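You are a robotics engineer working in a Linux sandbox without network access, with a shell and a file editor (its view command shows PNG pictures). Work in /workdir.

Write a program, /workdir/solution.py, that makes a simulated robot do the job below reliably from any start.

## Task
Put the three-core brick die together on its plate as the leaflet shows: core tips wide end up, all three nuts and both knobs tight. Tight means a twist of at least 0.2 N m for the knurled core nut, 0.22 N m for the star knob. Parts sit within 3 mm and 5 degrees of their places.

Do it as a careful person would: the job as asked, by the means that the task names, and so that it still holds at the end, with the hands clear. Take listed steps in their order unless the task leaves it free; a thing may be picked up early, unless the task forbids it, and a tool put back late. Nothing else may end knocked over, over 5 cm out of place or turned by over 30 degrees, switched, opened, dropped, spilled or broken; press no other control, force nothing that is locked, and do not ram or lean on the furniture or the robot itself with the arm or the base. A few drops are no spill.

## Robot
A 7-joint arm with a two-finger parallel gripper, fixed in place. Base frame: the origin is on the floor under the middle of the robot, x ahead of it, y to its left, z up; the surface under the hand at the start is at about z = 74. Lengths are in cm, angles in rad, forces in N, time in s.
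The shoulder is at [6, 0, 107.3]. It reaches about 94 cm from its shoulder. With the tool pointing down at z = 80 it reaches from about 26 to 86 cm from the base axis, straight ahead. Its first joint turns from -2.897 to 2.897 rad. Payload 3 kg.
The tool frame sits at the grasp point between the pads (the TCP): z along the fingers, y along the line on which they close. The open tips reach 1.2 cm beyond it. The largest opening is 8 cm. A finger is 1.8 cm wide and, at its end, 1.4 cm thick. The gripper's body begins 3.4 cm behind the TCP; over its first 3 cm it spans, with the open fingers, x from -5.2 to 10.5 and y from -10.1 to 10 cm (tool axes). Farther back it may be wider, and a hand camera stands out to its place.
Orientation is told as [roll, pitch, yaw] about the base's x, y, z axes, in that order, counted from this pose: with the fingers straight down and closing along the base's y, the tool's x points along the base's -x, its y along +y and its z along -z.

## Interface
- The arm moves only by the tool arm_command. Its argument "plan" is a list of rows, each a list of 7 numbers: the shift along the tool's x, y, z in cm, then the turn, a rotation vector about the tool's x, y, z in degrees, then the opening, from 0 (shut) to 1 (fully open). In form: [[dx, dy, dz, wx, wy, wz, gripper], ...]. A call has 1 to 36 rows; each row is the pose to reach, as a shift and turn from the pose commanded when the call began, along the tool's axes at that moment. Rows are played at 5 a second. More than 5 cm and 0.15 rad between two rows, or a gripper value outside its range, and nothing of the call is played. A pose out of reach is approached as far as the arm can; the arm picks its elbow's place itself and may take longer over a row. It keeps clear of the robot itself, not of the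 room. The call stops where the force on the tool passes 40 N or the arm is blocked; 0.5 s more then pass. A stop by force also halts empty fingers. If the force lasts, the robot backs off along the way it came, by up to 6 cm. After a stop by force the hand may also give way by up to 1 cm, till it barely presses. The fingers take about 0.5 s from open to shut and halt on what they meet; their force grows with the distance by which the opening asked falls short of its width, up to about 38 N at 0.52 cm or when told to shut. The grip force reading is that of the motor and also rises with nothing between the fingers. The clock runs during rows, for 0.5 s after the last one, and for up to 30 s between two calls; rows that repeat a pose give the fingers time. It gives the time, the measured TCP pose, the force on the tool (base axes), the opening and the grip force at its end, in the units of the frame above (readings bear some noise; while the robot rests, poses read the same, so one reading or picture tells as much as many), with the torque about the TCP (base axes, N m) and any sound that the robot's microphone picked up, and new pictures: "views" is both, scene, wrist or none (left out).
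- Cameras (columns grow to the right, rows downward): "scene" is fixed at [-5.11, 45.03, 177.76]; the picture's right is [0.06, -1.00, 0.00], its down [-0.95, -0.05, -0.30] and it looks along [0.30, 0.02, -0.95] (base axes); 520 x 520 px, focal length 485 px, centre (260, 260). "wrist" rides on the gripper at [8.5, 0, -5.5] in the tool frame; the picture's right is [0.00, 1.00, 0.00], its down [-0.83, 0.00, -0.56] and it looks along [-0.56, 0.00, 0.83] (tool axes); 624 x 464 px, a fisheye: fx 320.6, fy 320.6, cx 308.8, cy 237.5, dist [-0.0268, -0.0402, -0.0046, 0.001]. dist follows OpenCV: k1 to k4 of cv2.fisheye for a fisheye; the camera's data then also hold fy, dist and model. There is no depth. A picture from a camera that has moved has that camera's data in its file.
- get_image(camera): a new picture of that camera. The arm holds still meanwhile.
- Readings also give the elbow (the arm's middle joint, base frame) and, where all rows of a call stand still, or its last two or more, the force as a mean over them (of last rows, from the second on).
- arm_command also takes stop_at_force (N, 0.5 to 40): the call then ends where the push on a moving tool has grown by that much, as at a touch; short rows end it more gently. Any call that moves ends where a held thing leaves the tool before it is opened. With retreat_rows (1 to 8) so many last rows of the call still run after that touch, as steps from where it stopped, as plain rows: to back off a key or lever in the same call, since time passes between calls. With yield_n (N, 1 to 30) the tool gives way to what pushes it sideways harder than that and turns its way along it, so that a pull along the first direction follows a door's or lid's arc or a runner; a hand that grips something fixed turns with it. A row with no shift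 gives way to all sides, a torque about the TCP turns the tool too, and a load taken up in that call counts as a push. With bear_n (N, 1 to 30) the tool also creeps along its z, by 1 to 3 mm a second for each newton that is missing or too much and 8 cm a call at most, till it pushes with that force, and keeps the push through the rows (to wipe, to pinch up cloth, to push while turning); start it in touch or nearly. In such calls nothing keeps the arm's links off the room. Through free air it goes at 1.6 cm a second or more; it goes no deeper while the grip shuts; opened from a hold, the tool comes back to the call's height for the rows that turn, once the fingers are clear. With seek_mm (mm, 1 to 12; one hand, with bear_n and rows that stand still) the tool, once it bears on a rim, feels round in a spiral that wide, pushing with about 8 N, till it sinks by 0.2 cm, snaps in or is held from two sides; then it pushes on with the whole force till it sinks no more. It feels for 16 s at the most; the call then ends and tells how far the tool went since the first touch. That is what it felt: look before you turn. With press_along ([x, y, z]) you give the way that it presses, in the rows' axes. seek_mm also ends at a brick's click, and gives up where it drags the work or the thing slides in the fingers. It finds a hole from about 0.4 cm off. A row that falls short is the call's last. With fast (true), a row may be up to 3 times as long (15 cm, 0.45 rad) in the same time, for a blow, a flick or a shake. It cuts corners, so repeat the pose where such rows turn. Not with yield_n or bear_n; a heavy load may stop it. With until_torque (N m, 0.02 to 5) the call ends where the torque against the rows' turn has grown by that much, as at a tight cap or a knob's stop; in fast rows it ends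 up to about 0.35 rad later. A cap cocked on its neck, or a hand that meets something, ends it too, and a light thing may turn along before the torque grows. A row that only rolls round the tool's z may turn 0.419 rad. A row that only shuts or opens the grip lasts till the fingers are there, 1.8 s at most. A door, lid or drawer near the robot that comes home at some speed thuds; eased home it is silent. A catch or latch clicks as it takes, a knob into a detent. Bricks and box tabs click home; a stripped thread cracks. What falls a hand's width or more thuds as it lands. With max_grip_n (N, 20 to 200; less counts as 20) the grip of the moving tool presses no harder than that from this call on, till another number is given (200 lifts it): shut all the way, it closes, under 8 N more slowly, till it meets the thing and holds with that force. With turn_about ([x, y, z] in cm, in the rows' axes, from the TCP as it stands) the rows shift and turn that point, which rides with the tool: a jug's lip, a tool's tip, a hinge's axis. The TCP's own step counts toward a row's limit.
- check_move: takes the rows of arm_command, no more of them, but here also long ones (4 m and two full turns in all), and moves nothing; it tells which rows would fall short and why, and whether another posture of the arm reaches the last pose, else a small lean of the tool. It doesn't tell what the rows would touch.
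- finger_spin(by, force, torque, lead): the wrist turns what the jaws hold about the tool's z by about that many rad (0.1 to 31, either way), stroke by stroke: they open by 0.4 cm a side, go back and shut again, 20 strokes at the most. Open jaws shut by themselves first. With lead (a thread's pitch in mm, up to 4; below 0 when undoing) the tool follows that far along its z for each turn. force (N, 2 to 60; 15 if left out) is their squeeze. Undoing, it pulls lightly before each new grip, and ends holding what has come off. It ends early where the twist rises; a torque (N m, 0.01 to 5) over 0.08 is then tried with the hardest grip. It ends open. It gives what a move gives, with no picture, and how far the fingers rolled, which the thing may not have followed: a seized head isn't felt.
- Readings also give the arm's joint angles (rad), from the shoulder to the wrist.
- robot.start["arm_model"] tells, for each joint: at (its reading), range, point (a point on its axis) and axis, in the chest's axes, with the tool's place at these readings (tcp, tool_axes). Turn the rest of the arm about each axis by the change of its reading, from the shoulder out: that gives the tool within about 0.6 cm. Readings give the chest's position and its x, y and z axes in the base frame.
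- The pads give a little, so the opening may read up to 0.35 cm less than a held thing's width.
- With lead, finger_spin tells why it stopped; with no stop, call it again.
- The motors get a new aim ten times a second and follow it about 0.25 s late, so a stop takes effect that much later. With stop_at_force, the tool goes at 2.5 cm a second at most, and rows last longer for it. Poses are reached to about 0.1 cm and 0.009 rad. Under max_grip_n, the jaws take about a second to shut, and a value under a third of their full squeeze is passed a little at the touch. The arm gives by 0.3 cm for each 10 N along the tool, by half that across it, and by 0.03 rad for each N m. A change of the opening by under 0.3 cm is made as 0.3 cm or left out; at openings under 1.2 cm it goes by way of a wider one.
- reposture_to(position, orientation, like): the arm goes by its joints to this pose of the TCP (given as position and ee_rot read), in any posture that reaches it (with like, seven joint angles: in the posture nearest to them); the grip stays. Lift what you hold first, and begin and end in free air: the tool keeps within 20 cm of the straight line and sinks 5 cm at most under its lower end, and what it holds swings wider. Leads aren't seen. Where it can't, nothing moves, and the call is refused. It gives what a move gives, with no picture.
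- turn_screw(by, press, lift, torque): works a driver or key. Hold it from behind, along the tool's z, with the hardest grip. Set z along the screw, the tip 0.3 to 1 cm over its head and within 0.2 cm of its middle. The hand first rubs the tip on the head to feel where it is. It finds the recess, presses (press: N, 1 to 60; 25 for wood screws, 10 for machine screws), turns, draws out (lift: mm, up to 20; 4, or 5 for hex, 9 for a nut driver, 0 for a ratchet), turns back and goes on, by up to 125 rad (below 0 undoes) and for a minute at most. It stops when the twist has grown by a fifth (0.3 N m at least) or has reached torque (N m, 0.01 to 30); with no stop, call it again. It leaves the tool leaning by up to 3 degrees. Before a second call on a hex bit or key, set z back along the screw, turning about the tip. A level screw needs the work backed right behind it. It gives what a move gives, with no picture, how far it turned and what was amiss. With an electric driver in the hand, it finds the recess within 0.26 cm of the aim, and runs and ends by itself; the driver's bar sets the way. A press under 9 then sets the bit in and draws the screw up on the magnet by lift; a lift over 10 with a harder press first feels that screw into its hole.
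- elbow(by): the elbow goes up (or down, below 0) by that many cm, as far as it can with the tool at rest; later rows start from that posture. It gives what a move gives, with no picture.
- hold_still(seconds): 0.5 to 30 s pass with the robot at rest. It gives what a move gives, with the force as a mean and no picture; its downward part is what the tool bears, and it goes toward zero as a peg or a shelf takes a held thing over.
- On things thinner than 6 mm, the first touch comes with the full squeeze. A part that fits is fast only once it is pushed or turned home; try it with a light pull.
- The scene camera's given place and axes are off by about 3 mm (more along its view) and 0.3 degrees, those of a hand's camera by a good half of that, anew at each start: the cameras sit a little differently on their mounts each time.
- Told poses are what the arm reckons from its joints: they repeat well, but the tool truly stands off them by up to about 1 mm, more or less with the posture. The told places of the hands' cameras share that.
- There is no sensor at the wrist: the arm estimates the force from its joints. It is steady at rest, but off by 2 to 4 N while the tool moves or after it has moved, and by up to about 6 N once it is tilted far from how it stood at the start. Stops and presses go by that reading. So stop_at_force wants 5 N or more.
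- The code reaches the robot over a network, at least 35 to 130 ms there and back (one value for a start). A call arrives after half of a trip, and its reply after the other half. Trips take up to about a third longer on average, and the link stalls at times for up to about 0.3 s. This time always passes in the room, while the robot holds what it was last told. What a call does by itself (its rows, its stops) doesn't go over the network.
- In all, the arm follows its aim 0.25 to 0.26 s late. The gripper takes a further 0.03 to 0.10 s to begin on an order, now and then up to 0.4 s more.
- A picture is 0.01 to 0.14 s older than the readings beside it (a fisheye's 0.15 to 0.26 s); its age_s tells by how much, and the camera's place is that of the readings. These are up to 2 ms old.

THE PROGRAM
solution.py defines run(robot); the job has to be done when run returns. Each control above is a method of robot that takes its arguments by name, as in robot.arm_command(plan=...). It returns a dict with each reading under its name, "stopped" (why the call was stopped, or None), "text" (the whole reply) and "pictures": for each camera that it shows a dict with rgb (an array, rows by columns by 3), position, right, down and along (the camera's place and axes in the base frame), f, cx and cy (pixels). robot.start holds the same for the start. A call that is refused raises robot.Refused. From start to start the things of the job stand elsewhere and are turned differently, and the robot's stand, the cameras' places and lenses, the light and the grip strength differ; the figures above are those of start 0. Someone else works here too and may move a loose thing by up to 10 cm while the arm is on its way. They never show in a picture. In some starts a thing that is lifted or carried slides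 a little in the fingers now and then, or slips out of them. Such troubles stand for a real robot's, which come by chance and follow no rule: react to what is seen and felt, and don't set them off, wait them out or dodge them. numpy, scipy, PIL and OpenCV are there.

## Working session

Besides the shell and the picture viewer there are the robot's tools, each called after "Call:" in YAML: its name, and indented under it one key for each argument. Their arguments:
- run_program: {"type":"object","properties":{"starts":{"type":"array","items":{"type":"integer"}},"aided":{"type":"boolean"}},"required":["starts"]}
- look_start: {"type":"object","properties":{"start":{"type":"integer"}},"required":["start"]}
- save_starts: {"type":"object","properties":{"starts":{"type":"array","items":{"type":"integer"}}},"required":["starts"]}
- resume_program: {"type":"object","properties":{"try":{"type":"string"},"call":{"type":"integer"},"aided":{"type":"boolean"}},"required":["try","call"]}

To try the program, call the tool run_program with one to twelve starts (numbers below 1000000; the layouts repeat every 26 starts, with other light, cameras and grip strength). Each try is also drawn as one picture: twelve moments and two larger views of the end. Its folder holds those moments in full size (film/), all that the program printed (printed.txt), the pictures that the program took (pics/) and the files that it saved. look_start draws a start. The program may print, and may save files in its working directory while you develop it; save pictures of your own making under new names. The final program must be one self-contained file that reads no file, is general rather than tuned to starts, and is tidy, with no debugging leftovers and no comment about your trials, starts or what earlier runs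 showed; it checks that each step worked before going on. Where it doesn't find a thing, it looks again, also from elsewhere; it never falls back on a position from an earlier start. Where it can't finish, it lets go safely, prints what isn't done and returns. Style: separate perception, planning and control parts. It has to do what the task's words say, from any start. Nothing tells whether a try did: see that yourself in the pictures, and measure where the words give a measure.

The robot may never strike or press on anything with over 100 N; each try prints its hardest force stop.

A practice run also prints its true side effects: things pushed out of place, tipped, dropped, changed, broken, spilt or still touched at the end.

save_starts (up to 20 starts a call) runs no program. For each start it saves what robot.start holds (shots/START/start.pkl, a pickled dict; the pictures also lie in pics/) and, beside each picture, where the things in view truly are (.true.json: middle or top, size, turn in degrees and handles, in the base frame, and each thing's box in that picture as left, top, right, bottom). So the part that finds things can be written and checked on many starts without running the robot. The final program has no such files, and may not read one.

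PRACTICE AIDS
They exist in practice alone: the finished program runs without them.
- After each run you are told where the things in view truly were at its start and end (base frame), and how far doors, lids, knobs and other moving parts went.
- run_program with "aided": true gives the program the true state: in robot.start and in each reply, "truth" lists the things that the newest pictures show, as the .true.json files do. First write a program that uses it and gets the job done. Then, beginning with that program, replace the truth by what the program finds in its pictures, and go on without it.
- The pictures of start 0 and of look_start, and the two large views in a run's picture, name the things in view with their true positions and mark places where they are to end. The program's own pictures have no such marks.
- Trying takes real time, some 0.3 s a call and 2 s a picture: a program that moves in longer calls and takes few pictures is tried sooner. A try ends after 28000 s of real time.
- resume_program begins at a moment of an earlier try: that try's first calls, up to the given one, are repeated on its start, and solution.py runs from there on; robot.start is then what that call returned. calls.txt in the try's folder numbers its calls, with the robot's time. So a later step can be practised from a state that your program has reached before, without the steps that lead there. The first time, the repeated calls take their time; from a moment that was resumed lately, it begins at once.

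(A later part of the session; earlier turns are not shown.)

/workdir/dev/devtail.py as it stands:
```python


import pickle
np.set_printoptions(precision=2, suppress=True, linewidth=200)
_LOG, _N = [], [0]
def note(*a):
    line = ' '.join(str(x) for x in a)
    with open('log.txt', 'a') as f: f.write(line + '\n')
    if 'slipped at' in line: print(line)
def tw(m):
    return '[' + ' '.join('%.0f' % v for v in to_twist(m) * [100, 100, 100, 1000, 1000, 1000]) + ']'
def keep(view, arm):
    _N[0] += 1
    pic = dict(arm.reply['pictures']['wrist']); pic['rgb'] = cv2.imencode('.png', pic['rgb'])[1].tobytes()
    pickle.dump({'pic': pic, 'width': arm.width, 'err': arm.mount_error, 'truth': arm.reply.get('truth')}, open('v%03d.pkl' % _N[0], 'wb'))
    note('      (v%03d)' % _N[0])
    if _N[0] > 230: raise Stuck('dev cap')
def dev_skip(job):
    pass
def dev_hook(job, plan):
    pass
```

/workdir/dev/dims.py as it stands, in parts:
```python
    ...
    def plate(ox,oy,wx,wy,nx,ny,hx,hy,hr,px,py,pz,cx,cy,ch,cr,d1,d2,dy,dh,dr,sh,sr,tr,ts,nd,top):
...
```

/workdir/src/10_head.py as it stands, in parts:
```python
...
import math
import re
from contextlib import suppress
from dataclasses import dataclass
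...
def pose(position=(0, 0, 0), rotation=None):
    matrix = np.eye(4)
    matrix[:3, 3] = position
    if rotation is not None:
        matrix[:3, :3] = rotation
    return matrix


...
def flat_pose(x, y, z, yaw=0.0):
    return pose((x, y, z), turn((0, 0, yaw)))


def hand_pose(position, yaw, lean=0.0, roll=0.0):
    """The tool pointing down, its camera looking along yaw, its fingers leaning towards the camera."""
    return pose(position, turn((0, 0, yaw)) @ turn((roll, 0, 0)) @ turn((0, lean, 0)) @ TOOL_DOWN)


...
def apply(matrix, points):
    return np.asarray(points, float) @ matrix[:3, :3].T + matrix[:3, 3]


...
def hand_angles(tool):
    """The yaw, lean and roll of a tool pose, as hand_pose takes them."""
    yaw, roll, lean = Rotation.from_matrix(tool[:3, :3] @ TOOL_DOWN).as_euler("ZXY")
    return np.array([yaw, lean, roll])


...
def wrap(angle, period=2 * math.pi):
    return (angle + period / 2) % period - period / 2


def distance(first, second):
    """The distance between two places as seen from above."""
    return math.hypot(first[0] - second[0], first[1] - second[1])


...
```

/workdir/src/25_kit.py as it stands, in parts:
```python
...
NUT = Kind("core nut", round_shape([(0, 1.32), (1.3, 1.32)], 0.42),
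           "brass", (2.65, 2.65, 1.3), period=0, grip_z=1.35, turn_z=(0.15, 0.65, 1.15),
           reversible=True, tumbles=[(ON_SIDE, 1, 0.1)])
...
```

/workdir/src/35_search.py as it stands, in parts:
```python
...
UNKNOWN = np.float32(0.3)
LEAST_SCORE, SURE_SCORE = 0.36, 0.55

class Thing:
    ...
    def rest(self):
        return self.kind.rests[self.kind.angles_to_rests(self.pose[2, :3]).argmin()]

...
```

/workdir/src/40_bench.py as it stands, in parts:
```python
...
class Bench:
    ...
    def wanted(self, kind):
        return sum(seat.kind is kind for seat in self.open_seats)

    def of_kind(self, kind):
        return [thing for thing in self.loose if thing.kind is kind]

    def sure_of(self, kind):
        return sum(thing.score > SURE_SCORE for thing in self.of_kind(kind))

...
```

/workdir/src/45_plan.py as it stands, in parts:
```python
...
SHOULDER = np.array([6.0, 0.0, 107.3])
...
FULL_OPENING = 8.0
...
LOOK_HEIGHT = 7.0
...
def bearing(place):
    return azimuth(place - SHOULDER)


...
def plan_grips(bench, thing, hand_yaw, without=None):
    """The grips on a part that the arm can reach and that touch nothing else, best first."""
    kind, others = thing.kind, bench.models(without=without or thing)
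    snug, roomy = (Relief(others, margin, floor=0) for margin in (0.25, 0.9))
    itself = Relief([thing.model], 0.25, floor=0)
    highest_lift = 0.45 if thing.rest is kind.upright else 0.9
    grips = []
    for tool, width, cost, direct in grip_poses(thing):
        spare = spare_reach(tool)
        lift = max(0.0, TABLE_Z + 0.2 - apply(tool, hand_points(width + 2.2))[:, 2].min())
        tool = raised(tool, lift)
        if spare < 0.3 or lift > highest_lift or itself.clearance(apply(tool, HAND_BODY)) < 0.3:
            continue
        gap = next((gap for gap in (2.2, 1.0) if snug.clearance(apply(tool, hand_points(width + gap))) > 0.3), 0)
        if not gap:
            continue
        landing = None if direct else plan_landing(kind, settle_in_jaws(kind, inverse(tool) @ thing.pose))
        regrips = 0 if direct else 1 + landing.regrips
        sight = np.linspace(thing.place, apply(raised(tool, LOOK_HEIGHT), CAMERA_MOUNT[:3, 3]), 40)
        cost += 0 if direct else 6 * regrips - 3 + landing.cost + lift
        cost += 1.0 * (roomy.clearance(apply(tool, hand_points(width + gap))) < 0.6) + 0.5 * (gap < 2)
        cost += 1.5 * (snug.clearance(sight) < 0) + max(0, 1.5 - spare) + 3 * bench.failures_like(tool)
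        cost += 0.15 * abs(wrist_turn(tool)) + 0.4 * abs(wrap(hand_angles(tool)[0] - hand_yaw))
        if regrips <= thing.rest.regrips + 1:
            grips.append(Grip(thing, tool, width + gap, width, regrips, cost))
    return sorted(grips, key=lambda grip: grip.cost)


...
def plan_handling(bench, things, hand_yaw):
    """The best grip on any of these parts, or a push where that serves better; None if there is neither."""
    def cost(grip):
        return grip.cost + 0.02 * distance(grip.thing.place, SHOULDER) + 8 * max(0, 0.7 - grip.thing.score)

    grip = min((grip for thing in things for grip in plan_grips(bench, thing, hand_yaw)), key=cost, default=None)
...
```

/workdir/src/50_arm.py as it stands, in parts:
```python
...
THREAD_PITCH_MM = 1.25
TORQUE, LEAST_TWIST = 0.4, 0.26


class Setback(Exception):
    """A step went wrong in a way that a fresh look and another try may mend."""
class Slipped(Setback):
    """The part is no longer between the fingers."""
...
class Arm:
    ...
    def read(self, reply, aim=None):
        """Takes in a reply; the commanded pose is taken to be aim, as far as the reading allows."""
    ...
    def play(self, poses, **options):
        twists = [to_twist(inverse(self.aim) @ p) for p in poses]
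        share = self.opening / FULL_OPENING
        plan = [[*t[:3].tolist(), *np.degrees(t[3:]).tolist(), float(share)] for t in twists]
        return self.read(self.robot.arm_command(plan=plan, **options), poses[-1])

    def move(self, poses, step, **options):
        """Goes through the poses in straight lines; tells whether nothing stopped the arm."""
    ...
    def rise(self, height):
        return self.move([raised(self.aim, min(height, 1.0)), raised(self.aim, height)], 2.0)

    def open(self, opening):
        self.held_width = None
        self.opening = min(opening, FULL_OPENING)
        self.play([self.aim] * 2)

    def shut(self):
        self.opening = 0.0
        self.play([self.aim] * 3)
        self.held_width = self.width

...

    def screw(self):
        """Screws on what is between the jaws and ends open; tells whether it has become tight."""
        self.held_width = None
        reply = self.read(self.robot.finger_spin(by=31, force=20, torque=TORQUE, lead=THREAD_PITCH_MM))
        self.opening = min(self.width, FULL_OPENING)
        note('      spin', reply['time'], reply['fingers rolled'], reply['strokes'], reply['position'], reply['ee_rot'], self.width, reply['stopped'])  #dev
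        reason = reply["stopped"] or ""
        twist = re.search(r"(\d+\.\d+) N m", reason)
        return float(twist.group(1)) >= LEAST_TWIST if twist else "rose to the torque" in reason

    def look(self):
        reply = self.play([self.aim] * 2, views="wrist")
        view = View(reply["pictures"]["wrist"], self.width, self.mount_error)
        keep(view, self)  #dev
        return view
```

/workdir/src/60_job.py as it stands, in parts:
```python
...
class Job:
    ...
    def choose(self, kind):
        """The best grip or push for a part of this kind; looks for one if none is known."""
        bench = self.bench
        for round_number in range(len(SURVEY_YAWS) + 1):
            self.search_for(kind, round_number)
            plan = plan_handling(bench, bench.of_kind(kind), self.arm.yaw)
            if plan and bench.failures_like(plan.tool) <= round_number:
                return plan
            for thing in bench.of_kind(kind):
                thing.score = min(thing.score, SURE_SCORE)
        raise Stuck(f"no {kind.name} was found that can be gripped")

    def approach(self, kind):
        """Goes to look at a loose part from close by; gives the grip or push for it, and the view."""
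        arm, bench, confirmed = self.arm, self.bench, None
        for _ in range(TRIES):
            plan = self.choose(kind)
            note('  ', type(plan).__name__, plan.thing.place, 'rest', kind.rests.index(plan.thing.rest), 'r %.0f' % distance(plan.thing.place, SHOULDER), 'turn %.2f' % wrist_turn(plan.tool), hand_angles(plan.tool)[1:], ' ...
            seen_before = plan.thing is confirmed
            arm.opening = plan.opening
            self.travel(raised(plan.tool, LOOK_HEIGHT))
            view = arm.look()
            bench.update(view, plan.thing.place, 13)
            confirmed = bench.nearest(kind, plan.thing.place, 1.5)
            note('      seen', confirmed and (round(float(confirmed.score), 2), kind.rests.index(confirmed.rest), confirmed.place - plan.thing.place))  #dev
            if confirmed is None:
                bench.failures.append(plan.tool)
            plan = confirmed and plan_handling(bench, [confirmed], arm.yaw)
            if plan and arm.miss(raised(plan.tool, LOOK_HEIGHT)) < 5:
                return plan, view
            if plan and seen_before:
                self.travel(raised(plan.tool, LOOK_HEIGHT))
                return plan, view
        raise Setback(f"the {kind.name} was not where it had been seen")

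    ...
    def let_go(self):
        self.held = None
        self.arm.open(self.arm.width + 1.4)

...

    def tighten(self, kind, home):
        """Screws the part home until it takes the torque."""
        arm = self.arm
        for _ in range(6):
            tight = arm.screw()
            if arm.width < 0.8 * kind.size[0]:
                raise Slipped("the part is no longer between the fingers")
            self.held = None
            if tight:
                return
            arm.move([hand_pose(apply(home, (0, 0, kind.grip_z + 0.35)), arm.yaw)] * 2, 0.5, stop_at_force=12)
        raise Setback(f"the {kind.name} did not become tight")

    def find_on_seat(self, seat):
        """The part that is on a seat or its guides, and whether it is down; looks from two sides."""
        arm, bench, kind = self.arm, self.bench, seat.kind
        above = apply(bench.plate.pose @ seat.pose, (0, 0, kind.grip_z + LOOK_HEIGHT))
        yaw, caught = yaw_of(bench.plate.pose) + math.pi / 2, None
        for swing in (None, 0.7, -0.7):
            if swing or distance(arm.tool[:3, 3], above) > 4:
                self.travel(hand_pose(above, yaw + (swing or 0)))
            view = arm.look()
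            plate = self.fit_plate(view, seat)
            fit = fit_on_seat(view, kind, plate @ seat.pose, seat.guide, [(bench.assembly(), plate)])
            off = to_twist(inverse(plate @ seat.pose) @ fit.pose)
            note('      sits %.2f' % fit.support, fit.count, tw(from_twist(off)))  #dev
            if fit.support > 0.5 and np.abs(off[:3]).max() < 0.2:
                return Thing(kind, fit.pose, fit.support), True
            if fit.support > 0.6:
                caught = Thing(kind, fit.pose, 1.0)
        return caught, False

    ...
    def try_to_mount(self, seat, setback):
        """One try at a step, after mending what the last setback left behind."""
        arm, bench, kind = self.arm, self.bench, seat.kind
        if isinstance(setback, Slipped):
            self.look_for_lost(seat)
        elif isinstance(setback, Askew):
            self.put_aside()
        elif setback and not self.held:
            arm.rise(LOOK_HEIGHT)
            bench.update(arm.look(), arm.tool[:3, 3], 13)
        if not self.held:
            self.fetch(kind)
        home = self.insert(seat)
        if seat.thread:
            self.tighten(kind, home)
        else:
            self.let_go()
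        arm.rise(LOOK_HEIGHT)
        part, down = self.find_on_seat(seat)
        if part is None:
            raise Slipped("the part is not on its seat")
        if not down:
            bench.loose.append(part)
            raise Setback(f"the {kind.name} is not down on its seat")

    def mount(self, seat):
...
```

View /workdir/tmp/a.png

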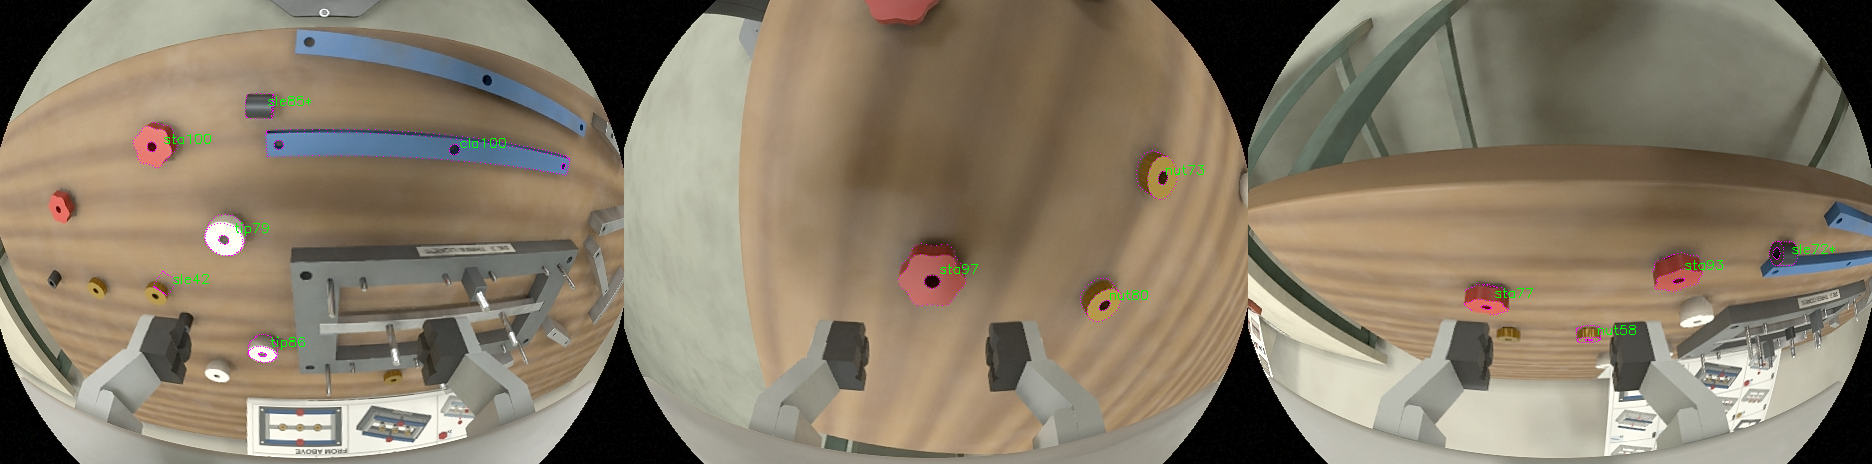

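```bash
cd /workdir; grep -h "seen (" runs/01[2-5]_*/log.txt | sed 's/.*seen (\([0-9.]*\).*/\1/' | sort -n | head -14 | tr '\n' ' '; echo
python - <<'E'
import re
def sub(f, a, b):
    s = open(f).read(); assert s.count(a) == 1, (f, a, s.count(a)); open(f, 'w').write(s.replace(a, b))
f = 'src/45_plan.py'
sub(f, "        cost += 0 if direct else 6 * regrips - 3 + landing.cost + lift\n",
       "        cost += 0 if direct else 6 * regrips - 3 + landing.cost + lift + 8 * (regrips > thing.rest.regrips)\n")
f = 'src/50_arm.py'
sub(f, "TORQUE, LEAST_TWIST = 0.4, 0.26\n", "TORQUE, SEATED_TORQUE = 0.4, 0.24\n")
s = open(f).read()
a = s.index("    def screw(self):"); b = s.index("    def look(self):")
s = s[:a] + '''    def screw(self):
        """Screws on what is between the jaws for a while, and ends open; tells whether it took the torque."""
        self.held_width = None
        reply = self.read(self.robot.finger_spin(by=31, force=20, torque=TORQUE, lead=THREAD_PITCH_MM))
        self.opening = min(self.width, FULL_OPENING)
        note('      spin', reply['time'], reply['fingers rolled'], reply['strokes'], reply['position'], reply['ee_rot'], self.width, reply['stopped'])  #dev
        return "rose to the torque" in (reply["stopped"] or "")

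    def twist(self, torque):
        """One slow stroke with the hardest grip, there and back; tells whether it met the torque."""
        start, opening = self.aim, self.opening
        self.shut()
        reply = self.play([start @ flat_pose(0, 0, 0, 0.05 * k) for k in range(1, 25)], until_torque=torque)
        note('      twist', torque, '%.2f' % wrap(hand_angles(start)[0] - self.yaw), reply['gripper_force'], bool(reply['stopped']))  #dev
        self.open(opening)
        self.move([start], 0.5)
        return "torque" in (reply["stopped"] or "")

''' + s[b:]
open(f, 'w').write(s)
sub('src/10_head.py', "import re\n", "")
f = 'src/60_job.py'
s = open(f).read()
a = s.index("    def tighten(self"); b = s.index("    def find_on_seat(")
s = s[:a] + '''    def tighten(self, kind, home):
        """Screws the part home; tells whether it has taken the torque."""
        arm = self.arm
        grip = hand_pose(apply(home, (0, 0, kind.grip_z + 0.3)), arm.yaw)
        for _ in range(5):
            tight = arm.screw()
            if arm.width < 0.8 * kind.size[0]:
                raise Slipped("the part is no longer between the fingers")
            self.held = None
            if tight:
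                return True
            arm.move([grip] * 2, 0.5, stop_at_force=12)
            if arm.twist(SEATED_TORQUE):
                arm.twist(TORQUE)
                return True
        return False

''' + s[b:]
open(f, 'w').write(s)
sub(f, '''        if seat.thread:
            self.tighten(kind, home)
        else:
            self.let_go()
        arm.rise(LOOK_HEIGHT)
''', '''        if seat.thread:
            fast = self.tighten(kind, home)
            dev_tight(self, kind, home)  #dev
        else:
            fast = True
            self.let_go()
        arm.rise(LOOK_HEIGHT)
''')
sub(f, '''        if not down:
            bench.loose.append(part)
            raise Setback(f"the {kind.name} is not down on its seat")
''', '''        if not (down and fast):
            bench.loose.append(part)
            raise Setback(f"the {kind.name} is not {'tight' if down else 'down on its seat'}")
''')
sub(f, "plan = plan_handling(bench, bench.of_kind(kind), self.arm.yaw)\n            if plan and bench.failures_like", "plan = plan_handling(bench, bench.candidates(), self.arm.yaw)\n            if plan and bench.failures_like")
f = 'src/40_bench.py'
sub(f, '''    def sure_of(self, kind):''', '''    def candidates(self):
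        """The loose parts for the next seat; one that is on its guides already rules out all others."""
        seat = self.open_seats[0]
        things, place = self.of_kind(seat.kind), apply(self.plate.pose, seat.pose[:3, 3])
        return [thing for thing in things if distance(thing.place, place) < 0.6] or things

    def sure_of(self, kind):''')
E
cat >> dev/devtail.py <<'E'
def dev_tight(job, kind, home):
    pass
E
cat src/30_vision.py
```

```text
0.38 0.46 0.53 0.58 0.59 0.61 0.63 0.63 0.66 0.66 0.66 0.68 0.68 0.69 
# =============================================================================
# Perception: pictures and edge fitting
# =============================================================================

CAMERA_MOUNT = pose((8.505, 0.0, -5.375), turn((0, -0.5978, 0)) @ turn((0, 0, math.pi / 2)))
FISHEYE_LIMIT = 1.0


class View:
    """A picture with its camera; for the wrist camera also the tool that carries it."""

    def __init__(self, picture, opening=None, mount_error=None):
        self.rgb = picture["rgb"]
        self.focal = np.array([picture["f"], picture.get("fy", picture["f"])])
        self.centre = np.array([picture["cx"], picture["cy"]])
        self.dist = picture.get("dist")
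        axes = np.array([picture["right"], picture["down"], picture["along"]], float).T
        self.told = pose(picture["position"], Rotation.from_matrix(axes).as_matrix())
        self.tool = None if opening is None else self.told @ inverse(CAMERA_MOUNT)
        self.hand = [] if opening is None else [(hand_shape(opening), self.tool)]
        self.image = cv2.GaussianBlur(self.rgb.astype(np.float32), (0, 0), 0.6)
        self.correct(np.zeros(6) if mount_error is None else mount_error)

    def correct(self, mount_error):
        self.pose = self.told @ from_twist(mount_error)
        self.eye = self.pose[:3, 3]

    def _stretch(self, angle):
        square = angle * angle
        k = self.dist
        return 1 + square * (k[0] + square * (k[1] + square * (k[2] + square * k[3])))

    def project(self, points):
        local = (np.asarray(points, float) - self.eye) @ self.pose[:3, :3]
        if self.dist is None:
            scale = 1 / np.maximum(local[..., 2], 1e-3)
        else:
            radius = np.hypot(local[..., 0], local[..., 1]) + 1e-9
            angle = np.arctan2(radius, local[..., 2]).clip(max=1.3)
            scale = angle * self._stretch(angle) / radius
        return local[..., :2] * scale[..., None] * self.focal + self.centre

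    def rays(self, pixels):
        plane = (np.asarray(pixels, float) - self.centre) / self.focal
        radius = np.linalg.norm(plane, axis=-1, keepdims=True) + 1e-9
        if self.dist is None:
            angle = np.arctan(radius)
        else:
            angle = radius
            for _ in range(12):
                angle = (radius / self._stretch(angle)).clip(max=1.3)
        local = np.concatenate([plane / radius * np.sin(angle), np.cos(angle)], axis=-1)
        return local @ self.pose[:3, :3].T

    def in_frame(self, pixels, border=4):
        size = np.array(self.rgb.shape[1::-1])
        inside = ((pixels > border) & (pixels < size - 1 - border)).all(axis=-1)
        if self.dist is not None:
            radius = np.linalg.norm(pixels - self.centre, axis=-1)
            inside &= radius < FISHEYE_LIMIT * self._stretch(FISHEYE_LIMIT) * self.focal[0] - border
        return inside

    def sees(self, points, others=(), margin=0.1):
        """Which points are in the picture and behind neither the hand nor the other things."""
        seen = self.in_frame(self.project(points))
        for shape, place in [*self.hand, *others]:
            back = inverse(place)
            seen[seen] = ~shape.hides(apply(back, self.eye), apply(back, points[seen]), margin)
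        return seen

    def on_level(self, pixels, z):
        """Where the rays of these pixels come down to the height z."""
        rays = self.rays(pixels)
        return self.eye + rays * (z - self.eye[2]) / rays[..., 2:].clip(max=-0.05)

    def clear_pixels(self, others, floor):
        """A mask of the pixels that show the floor level, not the hand or one of the others."""
        rows, columns = self.rgb.shape[:2]
        pixels = np.stack(np.meshgrid(np.arange(1.5, columns, 4), np.arange(1.5, rows, 4)), axis=-1)
        seen = self.sees(self.on_level(pixels.reshape(-1, 2), floor), others, margin=0.0)
        return cv2.resize(seen.reshape(pixels.shape[:2]).astype(np.float32), (columns, rows)) > 0.5

    def sample(self, pixels, image=None):
        pixels = np.asarray(pixels, np.float32)
        rows = pixels.reshape(-1, pixels.shape[-2], 2)
        image = self.image if image is None else image
        values = cv2.remap(image, rows, None, cv2.INTER_LINEAR, borderMode=cv2.BORDER_REPLICATE)
        return values.reshape(pixels.shape[:-1] + image.shape[2:])


@dataclass
class Edges:
    """Model edge points in one view, with the picture's edges that were found beside them."""
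    view: View
    local: np.ndarray
    pixels: np.ndarray
    normals: np.ndarray
    offsets: np.ndarray = None
    strength: np.ndarray = None

    def misses(self, place):
        """The distances in pixels to the found edges, and their slopes by the points' shifts."""
        world = apply(place, self.local)
        pixels = self.view.project(world)
        slopes = [((self.view.project(world + 0.01 * axis) - pixels) * self.normals).sum(1) / 0.01
                  for axis in np.eye(3)]
        return ((pixels - self.pixels) * self.normals).sum(1) - self.offsets, np.array(slopes).T


def visible_edges(view, shape, place, others=()):
    eye = apply(inverse(place), view.eye)
    local, tangents = shape.edges_from(eye)
    world = apply(place, local)
    pixels = view.project(world)
    along = (view.project(apply(place, local + 0.01 * tangents)) - pixels) / 0.01
    scale = view.focal[0] / np.linalg.norm(world - view.eye, axis=1)
    keep = (np.linalg.norm(along, axis=1) > 0.25 * scale) & ~shape.hides(eye, local, -0.02)
    keep[keep] = view.sees(world[keep], others)
    along = unit(along[keep])
    return Edges(view, local[keep], pixels[keep], np.c_[-along[:, 1], along[:, 0]])


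def match_edges(view, shape, place, others, reach):
    """Looks across each visible model edge for the nearest clear step in colour."""
    edges = visible_edges(view, shape, place, others)
    if not len(edges.local):
        edges.offsets = edges.strength = np.zeros(0)
        return edges
    steps = np.arange(-reach - 1.5, reach + 1.75, 0.5)
    across = edges.pixels[:, None] + steps[:, None] * edges.normals[:, None]
    along = edges.normals[:, None, ::-1] * (1, -1)
    profile = sum(view.sample(across + k * along) for k in (-1, 0, 1)) / 3
    slope = np.linalg.norm(profile[:, 2:] - profile[:, :-2], axis=2)
    before, here, after = slope[:, :-2], slope[:, 1:-1], slope[:, 2:]
    contrast = here / (profile[:, 2:-2].mean(axis=2) + 40)
    closeness = np.exp(-0.5 * (steps[2:-2] / (0.7 * reach)) ** 2)
    merit = np.sqrt(contrast.clip(max=0.4)) * closeness * ((here >= before) & (here > after))
    pick = np.arange(len(merit)), merit.argmax(axis=1)
    curve = (2 * here - before - after)[pick].clip(1e-6)
    edges.offsets = steps[2:-2][pick[1]] + (0.25 * (after - before)[pick] / curve).clip(-0.25, 0.25)
    edges.strength = ((contrast[pick] - 0.03) / 0.07).clip(0, 1) * (merit[pick] > 0)
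    return edges


def robust_weights(edges, misses, reach):
    return edges.strength / (1 + (misses / (0.25 * reach)) ** 2) ** 2


def by_twist(slopes, points, frame):
    """Turns slopes by point shifts into slopes by a twist of frame that carries the points."""
    return np.c_[slopes @ frame[:3, :3], np.cross(points - frame[:3, 3], slopes) @ frame[:3, :3]]


@dataclass
class Fit:
    """A fitted pose, the share of its visible edges that was found, and its uncertainty."""
    pose: np.ndarray
    support: float
    count: int
    spread: np.ndarray
    edges: list


def fit_pose(views, shape, start, freedom, others=(), reaches=(8, 5, 3, 2, 2), frame=None):
    """Fits a pose to the views. freedom says how far it may go along and about each axis."""
    frame = start if frame is None else frame
    inner = inverse(frame) @ start
    prior = np.diag(1 / np.maximum(freedom, 1e-5) ** 2)
    twist = np.zeros(6)
    for reach in reaches:
        place = frame @ from_twist(twist) @ inner
        matches = [match_edges(view, shape, place, others, reach) for view in views]
        for _ in range(3):
            moved = frame @ from_twist(twist)
            normal, pull = prior.copy(), -prior @ twist
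            for edges in matches:
                misses, slopes = edges.misses(moved @ inner)
                rows = by_twist(slopes, apply(moved @ inner, edges.local), moved)
                weighted = rows.T * robust_weights(edges, misses, reach)
                normal += weighted @ rows
                pull -= weighted @ misses
            twist += np.linalg.solve(normal, pull)
    place = frame @ from_twist(twist) @ inner
    matches = [match_edges(view, shape, place, others, 2) for view in views]
    found = np.concatenate([edges.strength * (np.abs(edges.offsets) < 1.0) for edges in matches])
    support = float(found.mean()) if len(found) else 0.0
    return Fit(place, support, len(found), np.sqrt(np.diag(np.linalg.inv(normal))), matches)


def calibrate_mount(views, shape, place, others=()):
    """Finds how the wrist camera sits on its mount from views of one thing at several headings."""
    freedom = np.array([2, 2, 0.05, 0.001, 0.001, 0.1, 0.2, 0.2, 0.2, 0.004, 0.004, 0.004])
    prior = np.diag(10 / freedom ** 2)
    state = np.zeros(12)
    for reach in (8, 6, 4, 3, 2, 2):
        current = place @ from_twist(state[:6])
        matches = [match_edges(view, shape, current, others, reach) for view in views]
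        for _ in range(3):
            current = place @ from_twist(state[:6])
            normal, pull = prior.copy(), -prior @ state
            for edges in matches:
                misses, slopes = edges.misses(current)
                world = apply(current, edges.local)
                rows = np.c_[by_twist(slopes, world, current),
                             -by_twist(slopes, world, edges.view.pose)]
                weighted = rows.T * robust_weights(edges, misses, reach)
                normal += weighted @ rows
                pull -= weighted @ misses
            state += np.linalg.solve(normal, pull)
            for view in views:
                view.correct(state[6:])
    return state[6:], place @ from_twist(state[:6])
```

```bash
cd /workdir; cat > tmp/ed.py <<'E'
def sub(f, a, b):
    f = '/workdir/src/' + f
    s = open(f).read(); assert s.count(a) == 1, (f, a, s.count(a)); open(f, 'w').write(s.replace(a, b))
def between(f, a, b, new):
    f = '/workdir/src/' + f
    s = open(f).read(); assert s.count(a) == 1, (a, s.count(a)); i = s.index(a); j = s.index(b, i + 1) if b else len(s)
    open(f, 'w').write(s[:i] + new + s[j:])
E
python - <<'E'
exec(open('/workdir/tmp/ed.py').read())
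sub('60_job.py', "apply(home, (0, 0, kind.grip_z + 0.3)), arm.yaw)", "apply(home, (0, 0, kind.grip_z + 0.3)), bearing(home[:3, 3]) + 0.7)")
sub('60_job.py', '''            if confirmed is None:
                bench.failures.append(plan.tool)
            plan = confirmed and plan_handling(bench, [confirmed], arm.yaw)
''', '''            if confirmed is None or confirmed.score < DOUBTFUL_SCORE and not seen_before:
                bench.failures.append(plan.tool)
                continue
            plan = plan_handling(bench, [confirmed], arm.yaw)
''')
sub('35_search.py', "LEAST_SCORE, SURE_SCORE = 0.36, 0.55", "LEAST_SCORE, DOUBTFUL_SCORE, SURE_SCORE = 0.36, 0.48, 0.55")
sub('45_plan.py', "        return grip.cost + 0.02 * distance(grip.thing.place, SHOULDER) + 8 * max(0, 0.7 - grip.thing.score)\n",
 "        doubt = 8 * max(0, 0.7 - grip.thing.score) + 8 * (grip.thing.score < DOUBTFUL_SCORE)\n        return grip.cost + doubt + 0.02 * distance(grip.thing.place, SHOULDER)\n")
E
cat > dev/x10.py <<'E'

def dev_tight(job, kind, home):
    arm = job.arm
    if kind is NUT and job.bench.wanted(NUT) != 2: return
    def yaw():
        r = arm.play([arm.aim] * 2, views='wrist')
        c = [t for t in r.get('truth') or [] if kind.name in t['name'] and distance(t['centre'], home[:3, 3]) < 1]
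        return c[0]['yaw'] if c else None
    out = [yaw()]
    arm.move([hand_pose(apply(home, (0, 0, kind.grip_z + 0.3)), bearing(home[:3, 3]) + 0.7)] * 2, 0.5, stop_at_force=12)
    for limit in (0.15, 0.25, 0.35, 0.5):
        met = arm.twist(limit)
        out.append((limit, met, yaw()))
    note('   X tight', out)
E
./build.sh dev dev/x10.py
```

```text
(no output)
```

Call:
run_program:
  starts: [27,42,34,35]
  aided: true

```text
start 27: the program ran to its end; ended at 761 s after 206 calls; force stops 0; side effects: none; picture: runs/017_start27/film.png
truly, at the start (base frame, cm): core bridge middle [22.6, 41.0, 77.1], turned -48.0 degrees; core sleeve middle [30.8, 18.6, 74.9], turned 113.0 degrees; core tip middle [42.1, 24.6, 75.1], turned -76.0 degrees; core sleeve middle [56.3, 28.0, 74.9], turned -169.0 degrees; core tip middle [52.7, 36.9, 75.1], turned 98.0 degrees; core sleeve middle [66.1, 10.1, 74.9], turned -30.0 degrees; core tip middle [61.7, 36.1, 75.1], turned 114.0 degrees; short liner middle [8.9, 78.8, 75.5], turned 20.0 degrees; short liner middle [2.7, 47.1, 75.5], turned -59.0 degrees; short liner middle [37.6, 65.8, 75.5], turned -19.0 degrees; short liner middle [23.0, 72.6, 75.5], turned 103.0 degrees; long liner middle [5.5, 58.7, 75.5], turned -37.0 degrees; clamp bar middle [17.8, 30.0, 74.5], turned -52.0 degrees; long liner middle [12.0, 64.9, 75.5], turned -82.0 degrees; clamp bar middle [23.8, 32.7, 74.5], turned -46.0 degrees; knurled core nut middle [60.7, 16.8, 74.6], turned 116.0 degrees
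truly, at the end (base frame, cm): core bridge middle [34.4, 48.5, 78.0], turned -45.0 degrees; core sleeve middle [29.3, 53.7, 77.0], turned 111.0 degrees; core tip middle [29.3, 53.6, 79.0], turned -79.0 degrees; core sleeve middle [34.5, 48.5, 77.0], turned -150.0 degrees; core tip middle [39.6, 43.4, 79.0], turned 160.0 degrees; core sleeve middle [39.6, 43.4, 77.0], turned -32.0 degrees; core tip middle [34.5, 48.5, 79.0], turned 120.0 degrees; short liner middle [2.7, 47.1, 75.5], turned -59.0 degrees; short liner middle [37.6, 65.8, 75.5], turned -19.0 degrees; short liner middle [23.0, 72.6, 75.5], turned 103.0 degrees; long liner middle [5.5, 58.7, 75.5], turned -37.0 degrees; clamp bar middle [17.8, 30.0, 74.5], turned -52.0 degrees; long liner middle [12.0, 64.9, 75.5], turned -82.0 degrees; clamp bar middle [23.8, 32.7, 74.5], turned -46.0 degrees; knurled core nut middle [29.4, 53.6, 80.8], turned 108.0 degrees; knurled core nut middle [45.6, 33.7, 74.6], turned -15.0 degrees
Trying again at the core bridge: the part slipped out of the fingers.
   slipped at 72.6 [25.27 42.65 84.98] plate frame [ -2.29 -10.64  10.98]
Trying again at the core nut: the part slipped out of the fingers.
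   slipped at 376.8 [46.54 32.93 78.97] plate frame [19.61 -2.44  4.97]
Trying again at the core nut: the part slipped out of the fingers.
   slipped at 400.4 [53.42 25.37 78.89] plate frame [29.82 -2.91  4.89]
Stopped: row 1 steps farther than a row can; nothing moved. Not mounted: core nut, core nut, short liner, short liner, short liner, short liner, long liner, long liner, clamp bar, clamp bar, star knob, star knob.

start 42: the program ran to its end; ended at 1666 s after 486 calls; force stops 0; side effects: none; picture: runs/017_start42/film.png
truly, at the start (base frame, cm): core bridge middle [38.4, 34.1, 77.1], turned -48.0 degrees; core sleeve middle [66.4, 29.0, 74.9], turned 14.0 degrees; core tip middle [50.5, 10.2, 75.1], turned 72.0 degrees; core sleeve middle [70.9, 38.4, 74.9], turned 132.0 degrees; core tip middle [61.7, 24.3, 75.1], turned 59.0 degrees; core sleeve middle [64.0, 19.0, 74.9], turned 159.0 degrees; core tip middle [65.4, 35.5, 75.1], turned 120.0 degrees; short liner middle [25.5, 80.8, 75.5], turned 53.0 degrees; short liner middle [19.4, 66.3, 75.5], turned -55.0 degrees; short liner middle [28.2, 65.7, 75.5], turned 132.0 degrees; short liner middle [39.9, 78.5, 75.5], turned -95.0 degrees; long liner middle [5.1, 60.3, 75.5], turned 17.0 degrees; clamp bar middle [22.4, 34.1, 74.5], turned -47.0 degrees; long liner middle [22.2, 52.2, 75.5], turned -125.0 degrees; clamp bar middle [31.9, 33.2, 74.5], turned -40.0 degrees; knurled core nut middle [43.5, 17.9, 74.6], turned 101.0 degrees
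truly, at the end (base frame, cm): core bridge middle [45.0, 45.0, 78.0], turned -45.0 degrees; core tip middle [39.9, 50.1, 79.0], turned 70.0 degrees; core sleeve middle [50.0, 39.9, 77.0], turned 132.0 degrees; core tip middle [45.0, 45.0, 79.0], turned 56.0 degrees; core tip middle [50.1, 39.9, 79.0], turned 166.0 degrees; short liner middle [44.9, 35.5, 77.7], turned 135.0 degrees; short liner middle [54.6, 45.1, 77.7], turned -45.0 degrees; short liner middle [45.2, 54.6, 77.7], turned 135.0 degrees; short liner middle [35.4, 44.9, 77.7], turned -45.0 degrees; long liner middle [54.7, 35.4, 77.7], turned -135.0 degrees; clamp bar middle [49.8, 49.9, 79.7], turned -45.0 degrees; long liner middle [35.4, 54.7, 77.7], turned -135.0 degrees; clamp bar middle [40.1, 40.2, 79.7], turned -45.0 degrees; knurled core nut middle [39.9, 50.1, 80.8], turned 86.0 degrees; knurled core nut middle [50.1, 39.9, 80.8], turned -25.0 degrees; knurled core nut middle [45.0, 45.0, 80.8], turned -135.0 degrees
Trying again at the core nut: the core nut is not down on its seat.
Stopped: row 1 steps farther than a row can; nothing moved. Not mounted: star knob.

start 34: the program ran to its end; ended at 387 s after 134 calls; force stops 0; side effects: none; picture: runs/017_start34/film.png
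truly, at the start (base frame, cm): core bridge middle [41.6, 13.8, 77.1], turned -87.0 degrees; core sleeve middle [45.1, -14.8, 74.9], turned 44.0 degrees; core tip middle [57.7, -17.5, 75.1], turned -76.0 degrees; core sleeve middle [66.5, -1.5, 74.9], turned -177.0 degrees; core tip middle [63.2, -17.2, 75.1], turned -85.0 degrees; core sleeve middle [47.8, -21.7, 74.9], turned 35.0 degrees; core tip middle [70.7, -29.2, 75.1], turned 16.0 degrees; short liner middle [71.4, 38.9, 75.5], turned 65.0 degrees; short liner middle [49.2, 31.8, 75.5], turned 62.0 degrees; short liner middle [57.9, 35.2, 75.5], turned -81.0 degrees; short liner middle [64.6, 31.8, 75.5], turned -86.0 degrees; long liner middle [41.3, 38.8, 75.5], turned 78.0 degrees; clamp bar middle [31.7, -1.3, 74.5], turned 88.0 degrees; long liner middle [34.0, 35.0, 75.5], turned 84.0 degrees; clamp bar middle [35.7, 7.6, 74.5], turned -90.0 degrees; knurled core nut middle [39.7, -16.5, 74.6], turned 13.0 degrees
truly, at the end (base frame, cm): core bridge middle [53.7, 4.9, 78.0], turned -90.0 degrees; core sleeve middle [53.7, -2.2, 77.0], turned 133.0 degrees; core tip middle [53.7, 12.1, 79.0], turned -90.0 degrees; core sleeve middle [53.7, 4.9, 77.0], turned -177.0 degrees; core tip middle [53.7, 5.0, 79.0], turned -70.0 degrees; core sleeve middle [53.7, 12.1, 77.0], turned 35.0 degrees; core tip middle [53.7, -2.3, 79.0], turned 30.0 degrees; short liner middle [71.4, 38.9, 75.5], turned 65.0 degrees; short liner middle [49.2, 31.8, 75.5], turned 62.0 degrees; short liner middle [57.9, 35.2, 75.5], turned -81.0 degrees; short liner middle [64.6, 31.8, 75.5], turned -86.0 degrees; long liner middle [41.3, 38.8, 75.5], turned 78.0 degrees; clamp bar middle [31.7, -1.3, 74.5], turned 88.0 degrees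; long liner middle [34.0, 35.0, 75.5], turned 84.0 degrees; clamp bar middle [35.7, 7.6, 74.5], turned -90.0 degrees; knurled core nut middle [53.7, 12.1, 81.2], turned 70.0 degrees
Trying again at the core sleeve: the core sleeve is not between the fingers.
Stopped: row 1 steps farther than a row can; nothing moved. Not mounted: core nut, core nut, core nut, short liner, short liner, short liner, short liner, long liner, long liner, clamp bar, clamp bar, star knob, star knob.

start 35: the program ran to its end; ended at 519 s after 145 calls; force stops 0; side effects: none; picture: runs/017_start35/film.png
truly, at the start (base frame, cm): core bridge middle [39.7, -25.2, 77.1], turned -137.0 degrees; core sleeve middle [51.7, -49.6, 74.9], turned 177.0 degrees; core tip middle [23.2, -52.6, 75.1], turned 159.0 degrees; core sleeve middle [13.8, -36.2, 74.9], turned 19.0 degrees; core tip middle [32.3, -48.3, 75.1], turned 25.0 degrees; core sleeve middle [27.4, -73.2, 74.9], turned -95.0 degrees; core tip middle [38.7, -73.2, 75.1], turned -49.0 degrees; short liner middle [81.6, -26.9, 75.5], turned 18.0 degrees; short liner middle [70.9, -7.7, 75.5], turned 65.0 degrees; short liner middle [69.5, -18.8, 75.5], turned -138.0 degrees; short liner middle [75.4, -21.8, 75.5], turned -133.0 degrees; long liner middle [49.9, -5.2, 75.5], turned -124.0 degrees; clamp bar middle [25.1, -22.4, 74.5], turned 46.0 degrees; long liner middle [58.7, -4.3, 75.5], turned -140.0 degrees; clamp bar middle [33.6, -23.0, 74.5], turned -136.0 degrees; knurled core nut middle [11.1, -52.1, 74.6], turned 111.0 degrees
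truly, at the end (base frame, cm): core bridge middle [48.5, -34.5, 78.0], turned -135.0 degrees; core sleeve middle [48.5, -34.5, 77.0], turned 177.0 degrees; core tip middle [53.6, -29.4, 79.0], turned 154.0 degrees; core sleeve middle [53.6, -29.4, 77.0], turned 49.0 degrees; core tip middle [48.5, -34.5, 79.0], turned 86.0 degrees; core sleeve middle [43.4, -39.6, 77.0], turned -68.0 degrees; core tip middle [43.4, -39.6, 79.0], turned -81.0 degrees; short liner middle [81.6, -26.9, 75.5], turned 18.0 degrees; short liner middle [70.9, -7.7, 75.5], turned 65.0 degrees; short liner middle [69.5, -18.8, 75.5], turned -138.0 degrees; short liner middle [75.4, -21.8, 75.5], turned -133.0 degrees; long liner middle [49.9, -5.2, 75.5], turned -124.0 degrees; clamp bar middle [25.1, -22.4, 74.5], turned 46.0 degrees; long liner middle [58.7, -4.3, 75.5], turned -140.0 degrees; clamp bar middle [33.6, -23.0, 74.5], turned -136.0 degrees; knurled core nut middle [11.1, -52.1, 74.6], turned 111.0 degrees
Stopped: row 1 steps farther than a row can; nothing moved. Not mounted: core nut, core nut, core nut, short liner, short liner, short liner, short liner, long liner, long liner, clamp bar, clamp bar, star knob, star knob.
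```

```bash
cd /workdir; for s in 27 42 34 35; do echo == $s; grep "spin\|twist\|X tight\|stopped\|SETB\|sits.*" runs/017_start$s/log.txt | awk '/spin/{f=1} f' | grep -v "sits 0.[789]\|sits 1" | cut -c1-150 | tail -42; done
```

```text
== 27
      spin 495.3 17.628 7 [29.42, 53.63, 82.07] [-0.01, 0.005, -1.227] 4.06 None
      twist 0.24 1.20 28.2 False
      spin 574.3 18.675 7 [29.39, 53.63, 81.39] [0.0, -0.004, -1.122] 4.06 None
      stopped: row 18: the torque grew by the amount asked; the commanded pose  [29.43, 53.71, 81.77] [-1.2, 0.6, 0.0] 2.53
      twist 0.24 0.81 27.9 True
      stopped: row 7: the torque grew by the amount asked; the commanded pose i [29.37, 53.66, 81.78] [-0.8, -0.5, -1.6] 2.53
      twist 0.4 0.29 28.0 True
      spin 679.3 17.977 7 [34.5, 48.47, 82.02] [-0.004, 0.005, -1.339] 4.06 None
      twist 0.24 1.20 28.1 False
      spin 757.9 18.85 7 [34.45, 48.47, 81.34] [-0.007, 0.002, -1.41] 4.0 None
== 42
SETBACK the core nut is not down on its seat
      spin 754.4 15.167 8 [45.05, 44.94, 81.57] [-0.002, 0.01, 0.585] 4.03 None
      stopped: row 2: the torque grew by the amount asked; the commanded pose i [45.09, 45.03, 81.79] [-1.5, -1.7, 1.1] 2.54
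      twist 0.24 0.01 25.2 True
      stopped: row 23: the torque grew by the amount asked; the commanded pose  [45.11, 45.01, 81.79] [0.8, -0.2, 0.4] 2.54
      twist 0.4 1.05 25.2 True
      stopped: row 2: the torque grew by the amount asked; the commanded pose i [45.08, 45.03, 81.79] [-1.2, -2.6, 1.0] 2.54
      twist 0.15 0.01 25.4 True
      stopped: row 2: the torque grew by the amount asked; the commanded pose i [45.08, 45.03, 81.79] [-0.4, -0.6, -0.3] 2.54
      twist 0.25 0.00 24.5 True
      stopped: row 23: the torque grew by the amount asked; the commanded pose  [45.12, 45.04, 81.79] [-0.2, -0.1, -0.3] 2.54
      twist 0.35 1.04 24.7 True
      stopped: row 10: the torque grew by the amount asked; the commanded pose  [45.09, 45.04, 81.78] [-1.6, -0.9, 0.7] 2.54
      twist 0.5 0.44 25.2 True
   X tight [None, (0.15, True, None), (0.25, True, None), (0.35, True, None), (0.5, True, None)]
      spin 901.0 18.151 7 [50.21, 39.81, 81.94] [-0.009, 0.014, -1.62] 4.09 None
      twist 0.24 1.20 25.0 False
      spin 978.8 18.675 7 [50.19, 39.85, 81.55] [-0.009, 0.002, -1.551] 4.06 None
      stopped: row 3: the torque grew by the amount asked; the commanded pose i [50.12, 39.91, 81.77] [-0.4, -1.1, -0.7] 2.57
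      twist 0.24 0.04 25.3 True
      stopped: row 3: the torque grew by the amount asked; the commanded pose i [50.12, 39.93, 81.78] [-1.0, -2.2, 0.5] 2.54
      twist 0.4 0.09 25.1 True
      stopped: row 8: the force on the tool changed by as much as was asked; th [54.73, 35.44, 81.9] [0.3, -1.4, -6.0] 1.8
      stopped: row 3: it sank and bears again, or is held from two sides; the c [54.81, 35.39, 78.92] [0.5, -1.4, -4.4] 1.8
      spin 1439.3 17.802 7 [49.99, 49.86, 82.1] [-0.005, 0.011, -1.291] 5.18 None
      twist 0.24 1.20 25.2 False
      spin 1518.5 18.675 7 [49.97, 49.86, 81.76] [-0.005, 0.012, -1.423] 5.18 None
      stopped: row 7: the torque grew by the amount asked; the commanded pose i [49.98, 49.88, 82.03] [1.4, -1.0, 1.2] 3.29
      twist 0.24 0.29 24.9 True
      stopped: row 8: the torque grew by the amount asked; the commanded pose i [49.96, 49.8, 82.1] [1.0, -0.2, -0.3] 3.29
      twist 0.4 0.34 24.9 True
      stopped: row 2: the torque grew by the amount asked; the commanded pose i [49.99, 49.82, 82.12] [1.2, -1.7, -1.0] 3.35
      twist 0.15 -0.00 25.5 True
      stopped: row 2: the torque grew by the amount asked; the commanded pose i [49.99, 49.87, 82.09] [-2.0, -1.1, 0.7] 3.35
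      twist 0.25 0.01 24.3 True
      stopped: row 12: the torque grew by the amount asked; the commanded pose  [49.94, 49.85, 82.1] [-1.8, -1.2, 1.0] 3.29
      twist 0.35 0.53 23.5 True
      stopped: row 3: the torque grew by the amount asked; the commanded pose i [49.97, 49.87, 82.04] [0.4, 0.1, -0.3] 3.29
      twist 0.5 0.07 25.2 True
   X tight [None, (0.15, True, None), (0.25, True, None), (0.35, True, None), (0.5, True, None)]
      stopped: row 3: the force on the tool changed by as much as was asked; th [40.17, 40.08, 82.41] [-1.1, 0.7, 0.8] 3.38
      spin 1661.7 18.151 7 [40.17, 40.13, 82.02] [0.0, -0.002, -1.639] 5.18 None
== 34
      spin 383.1 17.977 7 [53.73, 12.1, 81.96] [-0.012, 0.002, -2.204] 4.05 None
== 35
      spin 435.9 17.802 7 [53.71, -29.48, 81.94] [-0.01, 0.007, -2.93] 4.05 None
      twist 0.24 1.20 22.5 False
      spin 515.2 18.85 7 [53.51, -29.35, 81.57] [-0.01, -0.002, -3.003] 4.05 None
```

```bash
cd /workdir; dev/lg.sh 017_start27 017_start42 017_start34 017_start35 | grep -v "^[a-zA-Z ]* t[0-9]*: d[-0-9.]* s[0-9.]*$"; awk '/^core nut \[0/{f=1} f' runs/017_start42/log.txt | head -30 | cut -c1-170;  awk '/^core bridge/{f=1} f' runs/017_start27/log.txt | head -24 | cut -c1-170; grep -B8 -A12 "SETBACK" runs/017_start34/log.txt | cut -c1-150
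```

```text
== 017_start27
 S S S
bridge t53: !the part slipped out of the fingers SLIP d0.06 s0.76
sleeve t107: d3.26 f-0.04 s0.87
sleeve t152: d0.21 f0.09 s0.89
sleeve t193: SLID(0.11>0.96 [-3 0 13 0 9 -0]) d0.07 s0.82
tip t262: d1.50 f-0.10 s0.70
tip t313: d1.45 f-0.07 s0.74
nut t359: !the part slipped out of the fingers SLIP !the part slipped out of the fingers SLIP d0.03 sp18 sp19 s0.77
nut t597: d0.05 sp18 sp19
== 017_start42
 S S
sleeve t149: d3.32 f0.08 s0.83
tip t187: d1.51 f-0.04 s0.69
tip t242: d1.53 f0.09 s0.69
nut t308: d0.08 sp18 sp19 s0.81
nut t494: d0.04 sp18 {tight [None, (0.15, True, None), (0.25, False, None), (0.35, False, None), (0.5, False, None)]} s0.76 s0.75 s0.80 !the core nut is not down on its seat sp15 {tight [None, (0.15, True, None), (0.25, True, None), (0.35, True, None), (0.5, True, None)]} s0.80
nut t811: d0.04 sp18 sp19 s0.83
shortL t1068: G(rest0,1) ASIDE0 SLID(0.78>0.89 [-7 4 2 -0 -5 1]) ASIDE0 ASIDE0 d0.02 s1.00
shortL t1136: G(rest0,1) ASIDE0 SLID(0.19>0.87 [-8 5 45 -4 -8 -1]) ASIDE0 d0.02 s1.00
longL t1196: d3.02 f0.01 s0.89
clamp bar t1307: PUSH d-0.03 s0.97
star knob t1350: d-0.04 sp18 sp19 {tight [None, (0.15, True, None), (0.25, True, None), (0.35, True, None), (0.5, True, None)]} s0.92
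star knob t1568: d-0.06 sp18
== 017_start34
 S S S
sleeve t89: !the core sleeve is not between the fingers d0.05 s0.58
nut t293: d0.07 sp18
== 017_start35
 S S S S
sleeve t94: d3.32 f0.05 s0.88
tip t206: d1.49 f-0.09 s0.72
tip t290: G(rest0,1) MOVED d1.48 f-0.07 s0.78
nut t346: d0.03 sp18 sp19
core nut [0. 0.] t 494.4
   Grip [73.28 22.93 74.65] rest 0 r 71 turn 1.31 [0. 0.] open 4.85 regrips 0 cost 0.2
      (v041)
      seen (0.88, 0, array([-0.07, -0.02,  0.  ]))
      (v042)
      at part 0.71 0.69 [0 -4 8 0 0 0]
      width 2.57 2.65
      (v043)
      in hand core nut firm 0.62 [-1 4 -2 -0 0 0]
      plate 0.72 1011 [-1 2 1 -0 1 0]
      down 0.04 [-2.2, -3.5, 7.5] [-0.01  0.07  0.84]
      spin 584.1 17.977 7 [45.09, 44.91, 81.91] [0.002, 0.0, -1.419] 3.94 None
      stopped: row 15: the torque grew by the amount asked; the commanded pose  [45.13, 44.98, 81.79] [0.4, -0.6, 0.0] 2.6
      twist 0.24 0.68 25.0 True
      twist 0.4 1.20 25.0 False
      stopped: row 23: the torque grew by the amount asked; the commanded pose  [45.06, 45.0, 81.77] [-0.9, -2.1, 1.0] 2.54
      twist 0.15 1.11 25.0 True
      twist 0.25 1.20 24.6 False
      twist 0.35 1.20 24.8 False
      twist 0.5 1.20 25.7 False
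   X tight [None, (0.15, True, None), (0.25, False, None), (0.35, False, None), (0.5, False, None)]
      (v044)
      plate 0.73 1062 [-0 -4 1 1 1 0]
      sits 0.76 76 [-1 -1 29 0 0 -0]
      (v045)
      plate 0.77 1062 [-0 -3 0 0 1 -0]
      sits 0.75 77 [-2 0 26 0 -0 0]
      (v046)
      plate 0.76 1075 [-3 1 -2 -1 -0 0]
      sits 0.80 77 [3 -1 29 0 -0 0]
core bridge [0. 0.] t 53.6
   Grip [22.59 41.02 74.6 ] rest 0 r 44 turn -0.45 [0. 0.] open 3.0 regrips 0 cost 0.1
      (v010)
      seen (0.81, 0, array([-0.02, -0.  ,  0.02]))
      (v011)
      at part 0.76 0.79 [-0 0 1 -0 -0 1]
      width 0.77 0.8
      stopped: row 10: the held thing left the tool; the commanded pose is now  [25.27, 42.65, 84.98] [-1.4, -0.1, 0.3] 0.0
SETBACK the part slipped out of the fingers
   slipped at 72.6 [25.27 42.65 84.98] plate frame [ -2.29 -10.64  10.98]
      (v012)
   Grip [24.12 41.99 74.6 ] rest 0 r 46 turn -0.43 [0. 0.] open 3.0 regrips 0 cost 0.2
      (v013)
      seen (0.79, 0, array([-0.  , -0.04,  0.01]))
      (v014)
      at part 0.75 0.76 [2 -0 2 -0 -0 1]
      width 0.77 0.8
      (v015)
      in hand core bridge firm 0.69 [-3 0 -6 2 -6 2]
      plate 0.90 411 [-1 2 -4 -1 0 0]
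      down 0.06 [-1.2, -1.8, -2.2] [-0.01  0.03  0.06]
      (v016)
      plate 0.93 701 [0 3 2 -1 1 0]
      sits 0.76 252 [-0 -6 -0 1 1 -1]
      plate 0.84 702 [-2 -2 1 -1 -1 0]
      sits 0.71 254 [6 -1 3 1 2 -3]
core sleeve [-7.2  0. ] t 89.0
   Grip [ 47.74 -21.96  74.9 ] rest 0 r 47 turn 0.52 [0. 0.] open 4.0 regrips 0 cost 0.1
      (v014)
      seen (0.92, 0, array([-0.04,  0.19, -0.  ]))
      (v015)
      at part 0.45 0.08 [1 -0 -2 0 -0 0]
SETBACK the core sleeve is not between the fingers
      (v016)
   Grip [ 53.17 -28.12  74.9 ] rest 0 r 55 turn 0.52 [0. 0.] open 4.0 regrips 0 cost 0.1
      (v017)
      seen (0.85, 0, array([ 0.03,  0.05, -0.  ]))
      (v018)
      at part 0.74 0.73 [-1 0 2 -0 -0 -0]
      width 1.68 1.8
      (v019)
      in hand core sleeve firm 0.90 [-1 -0 -1 0 0 -0]
      plate 0.78 887 [-1 -2 1 0 0 -0]
      down 0.05 [-2.1, -1.1, 7.6] [ 0.06 -0.04  0.05]
      (v020)
```

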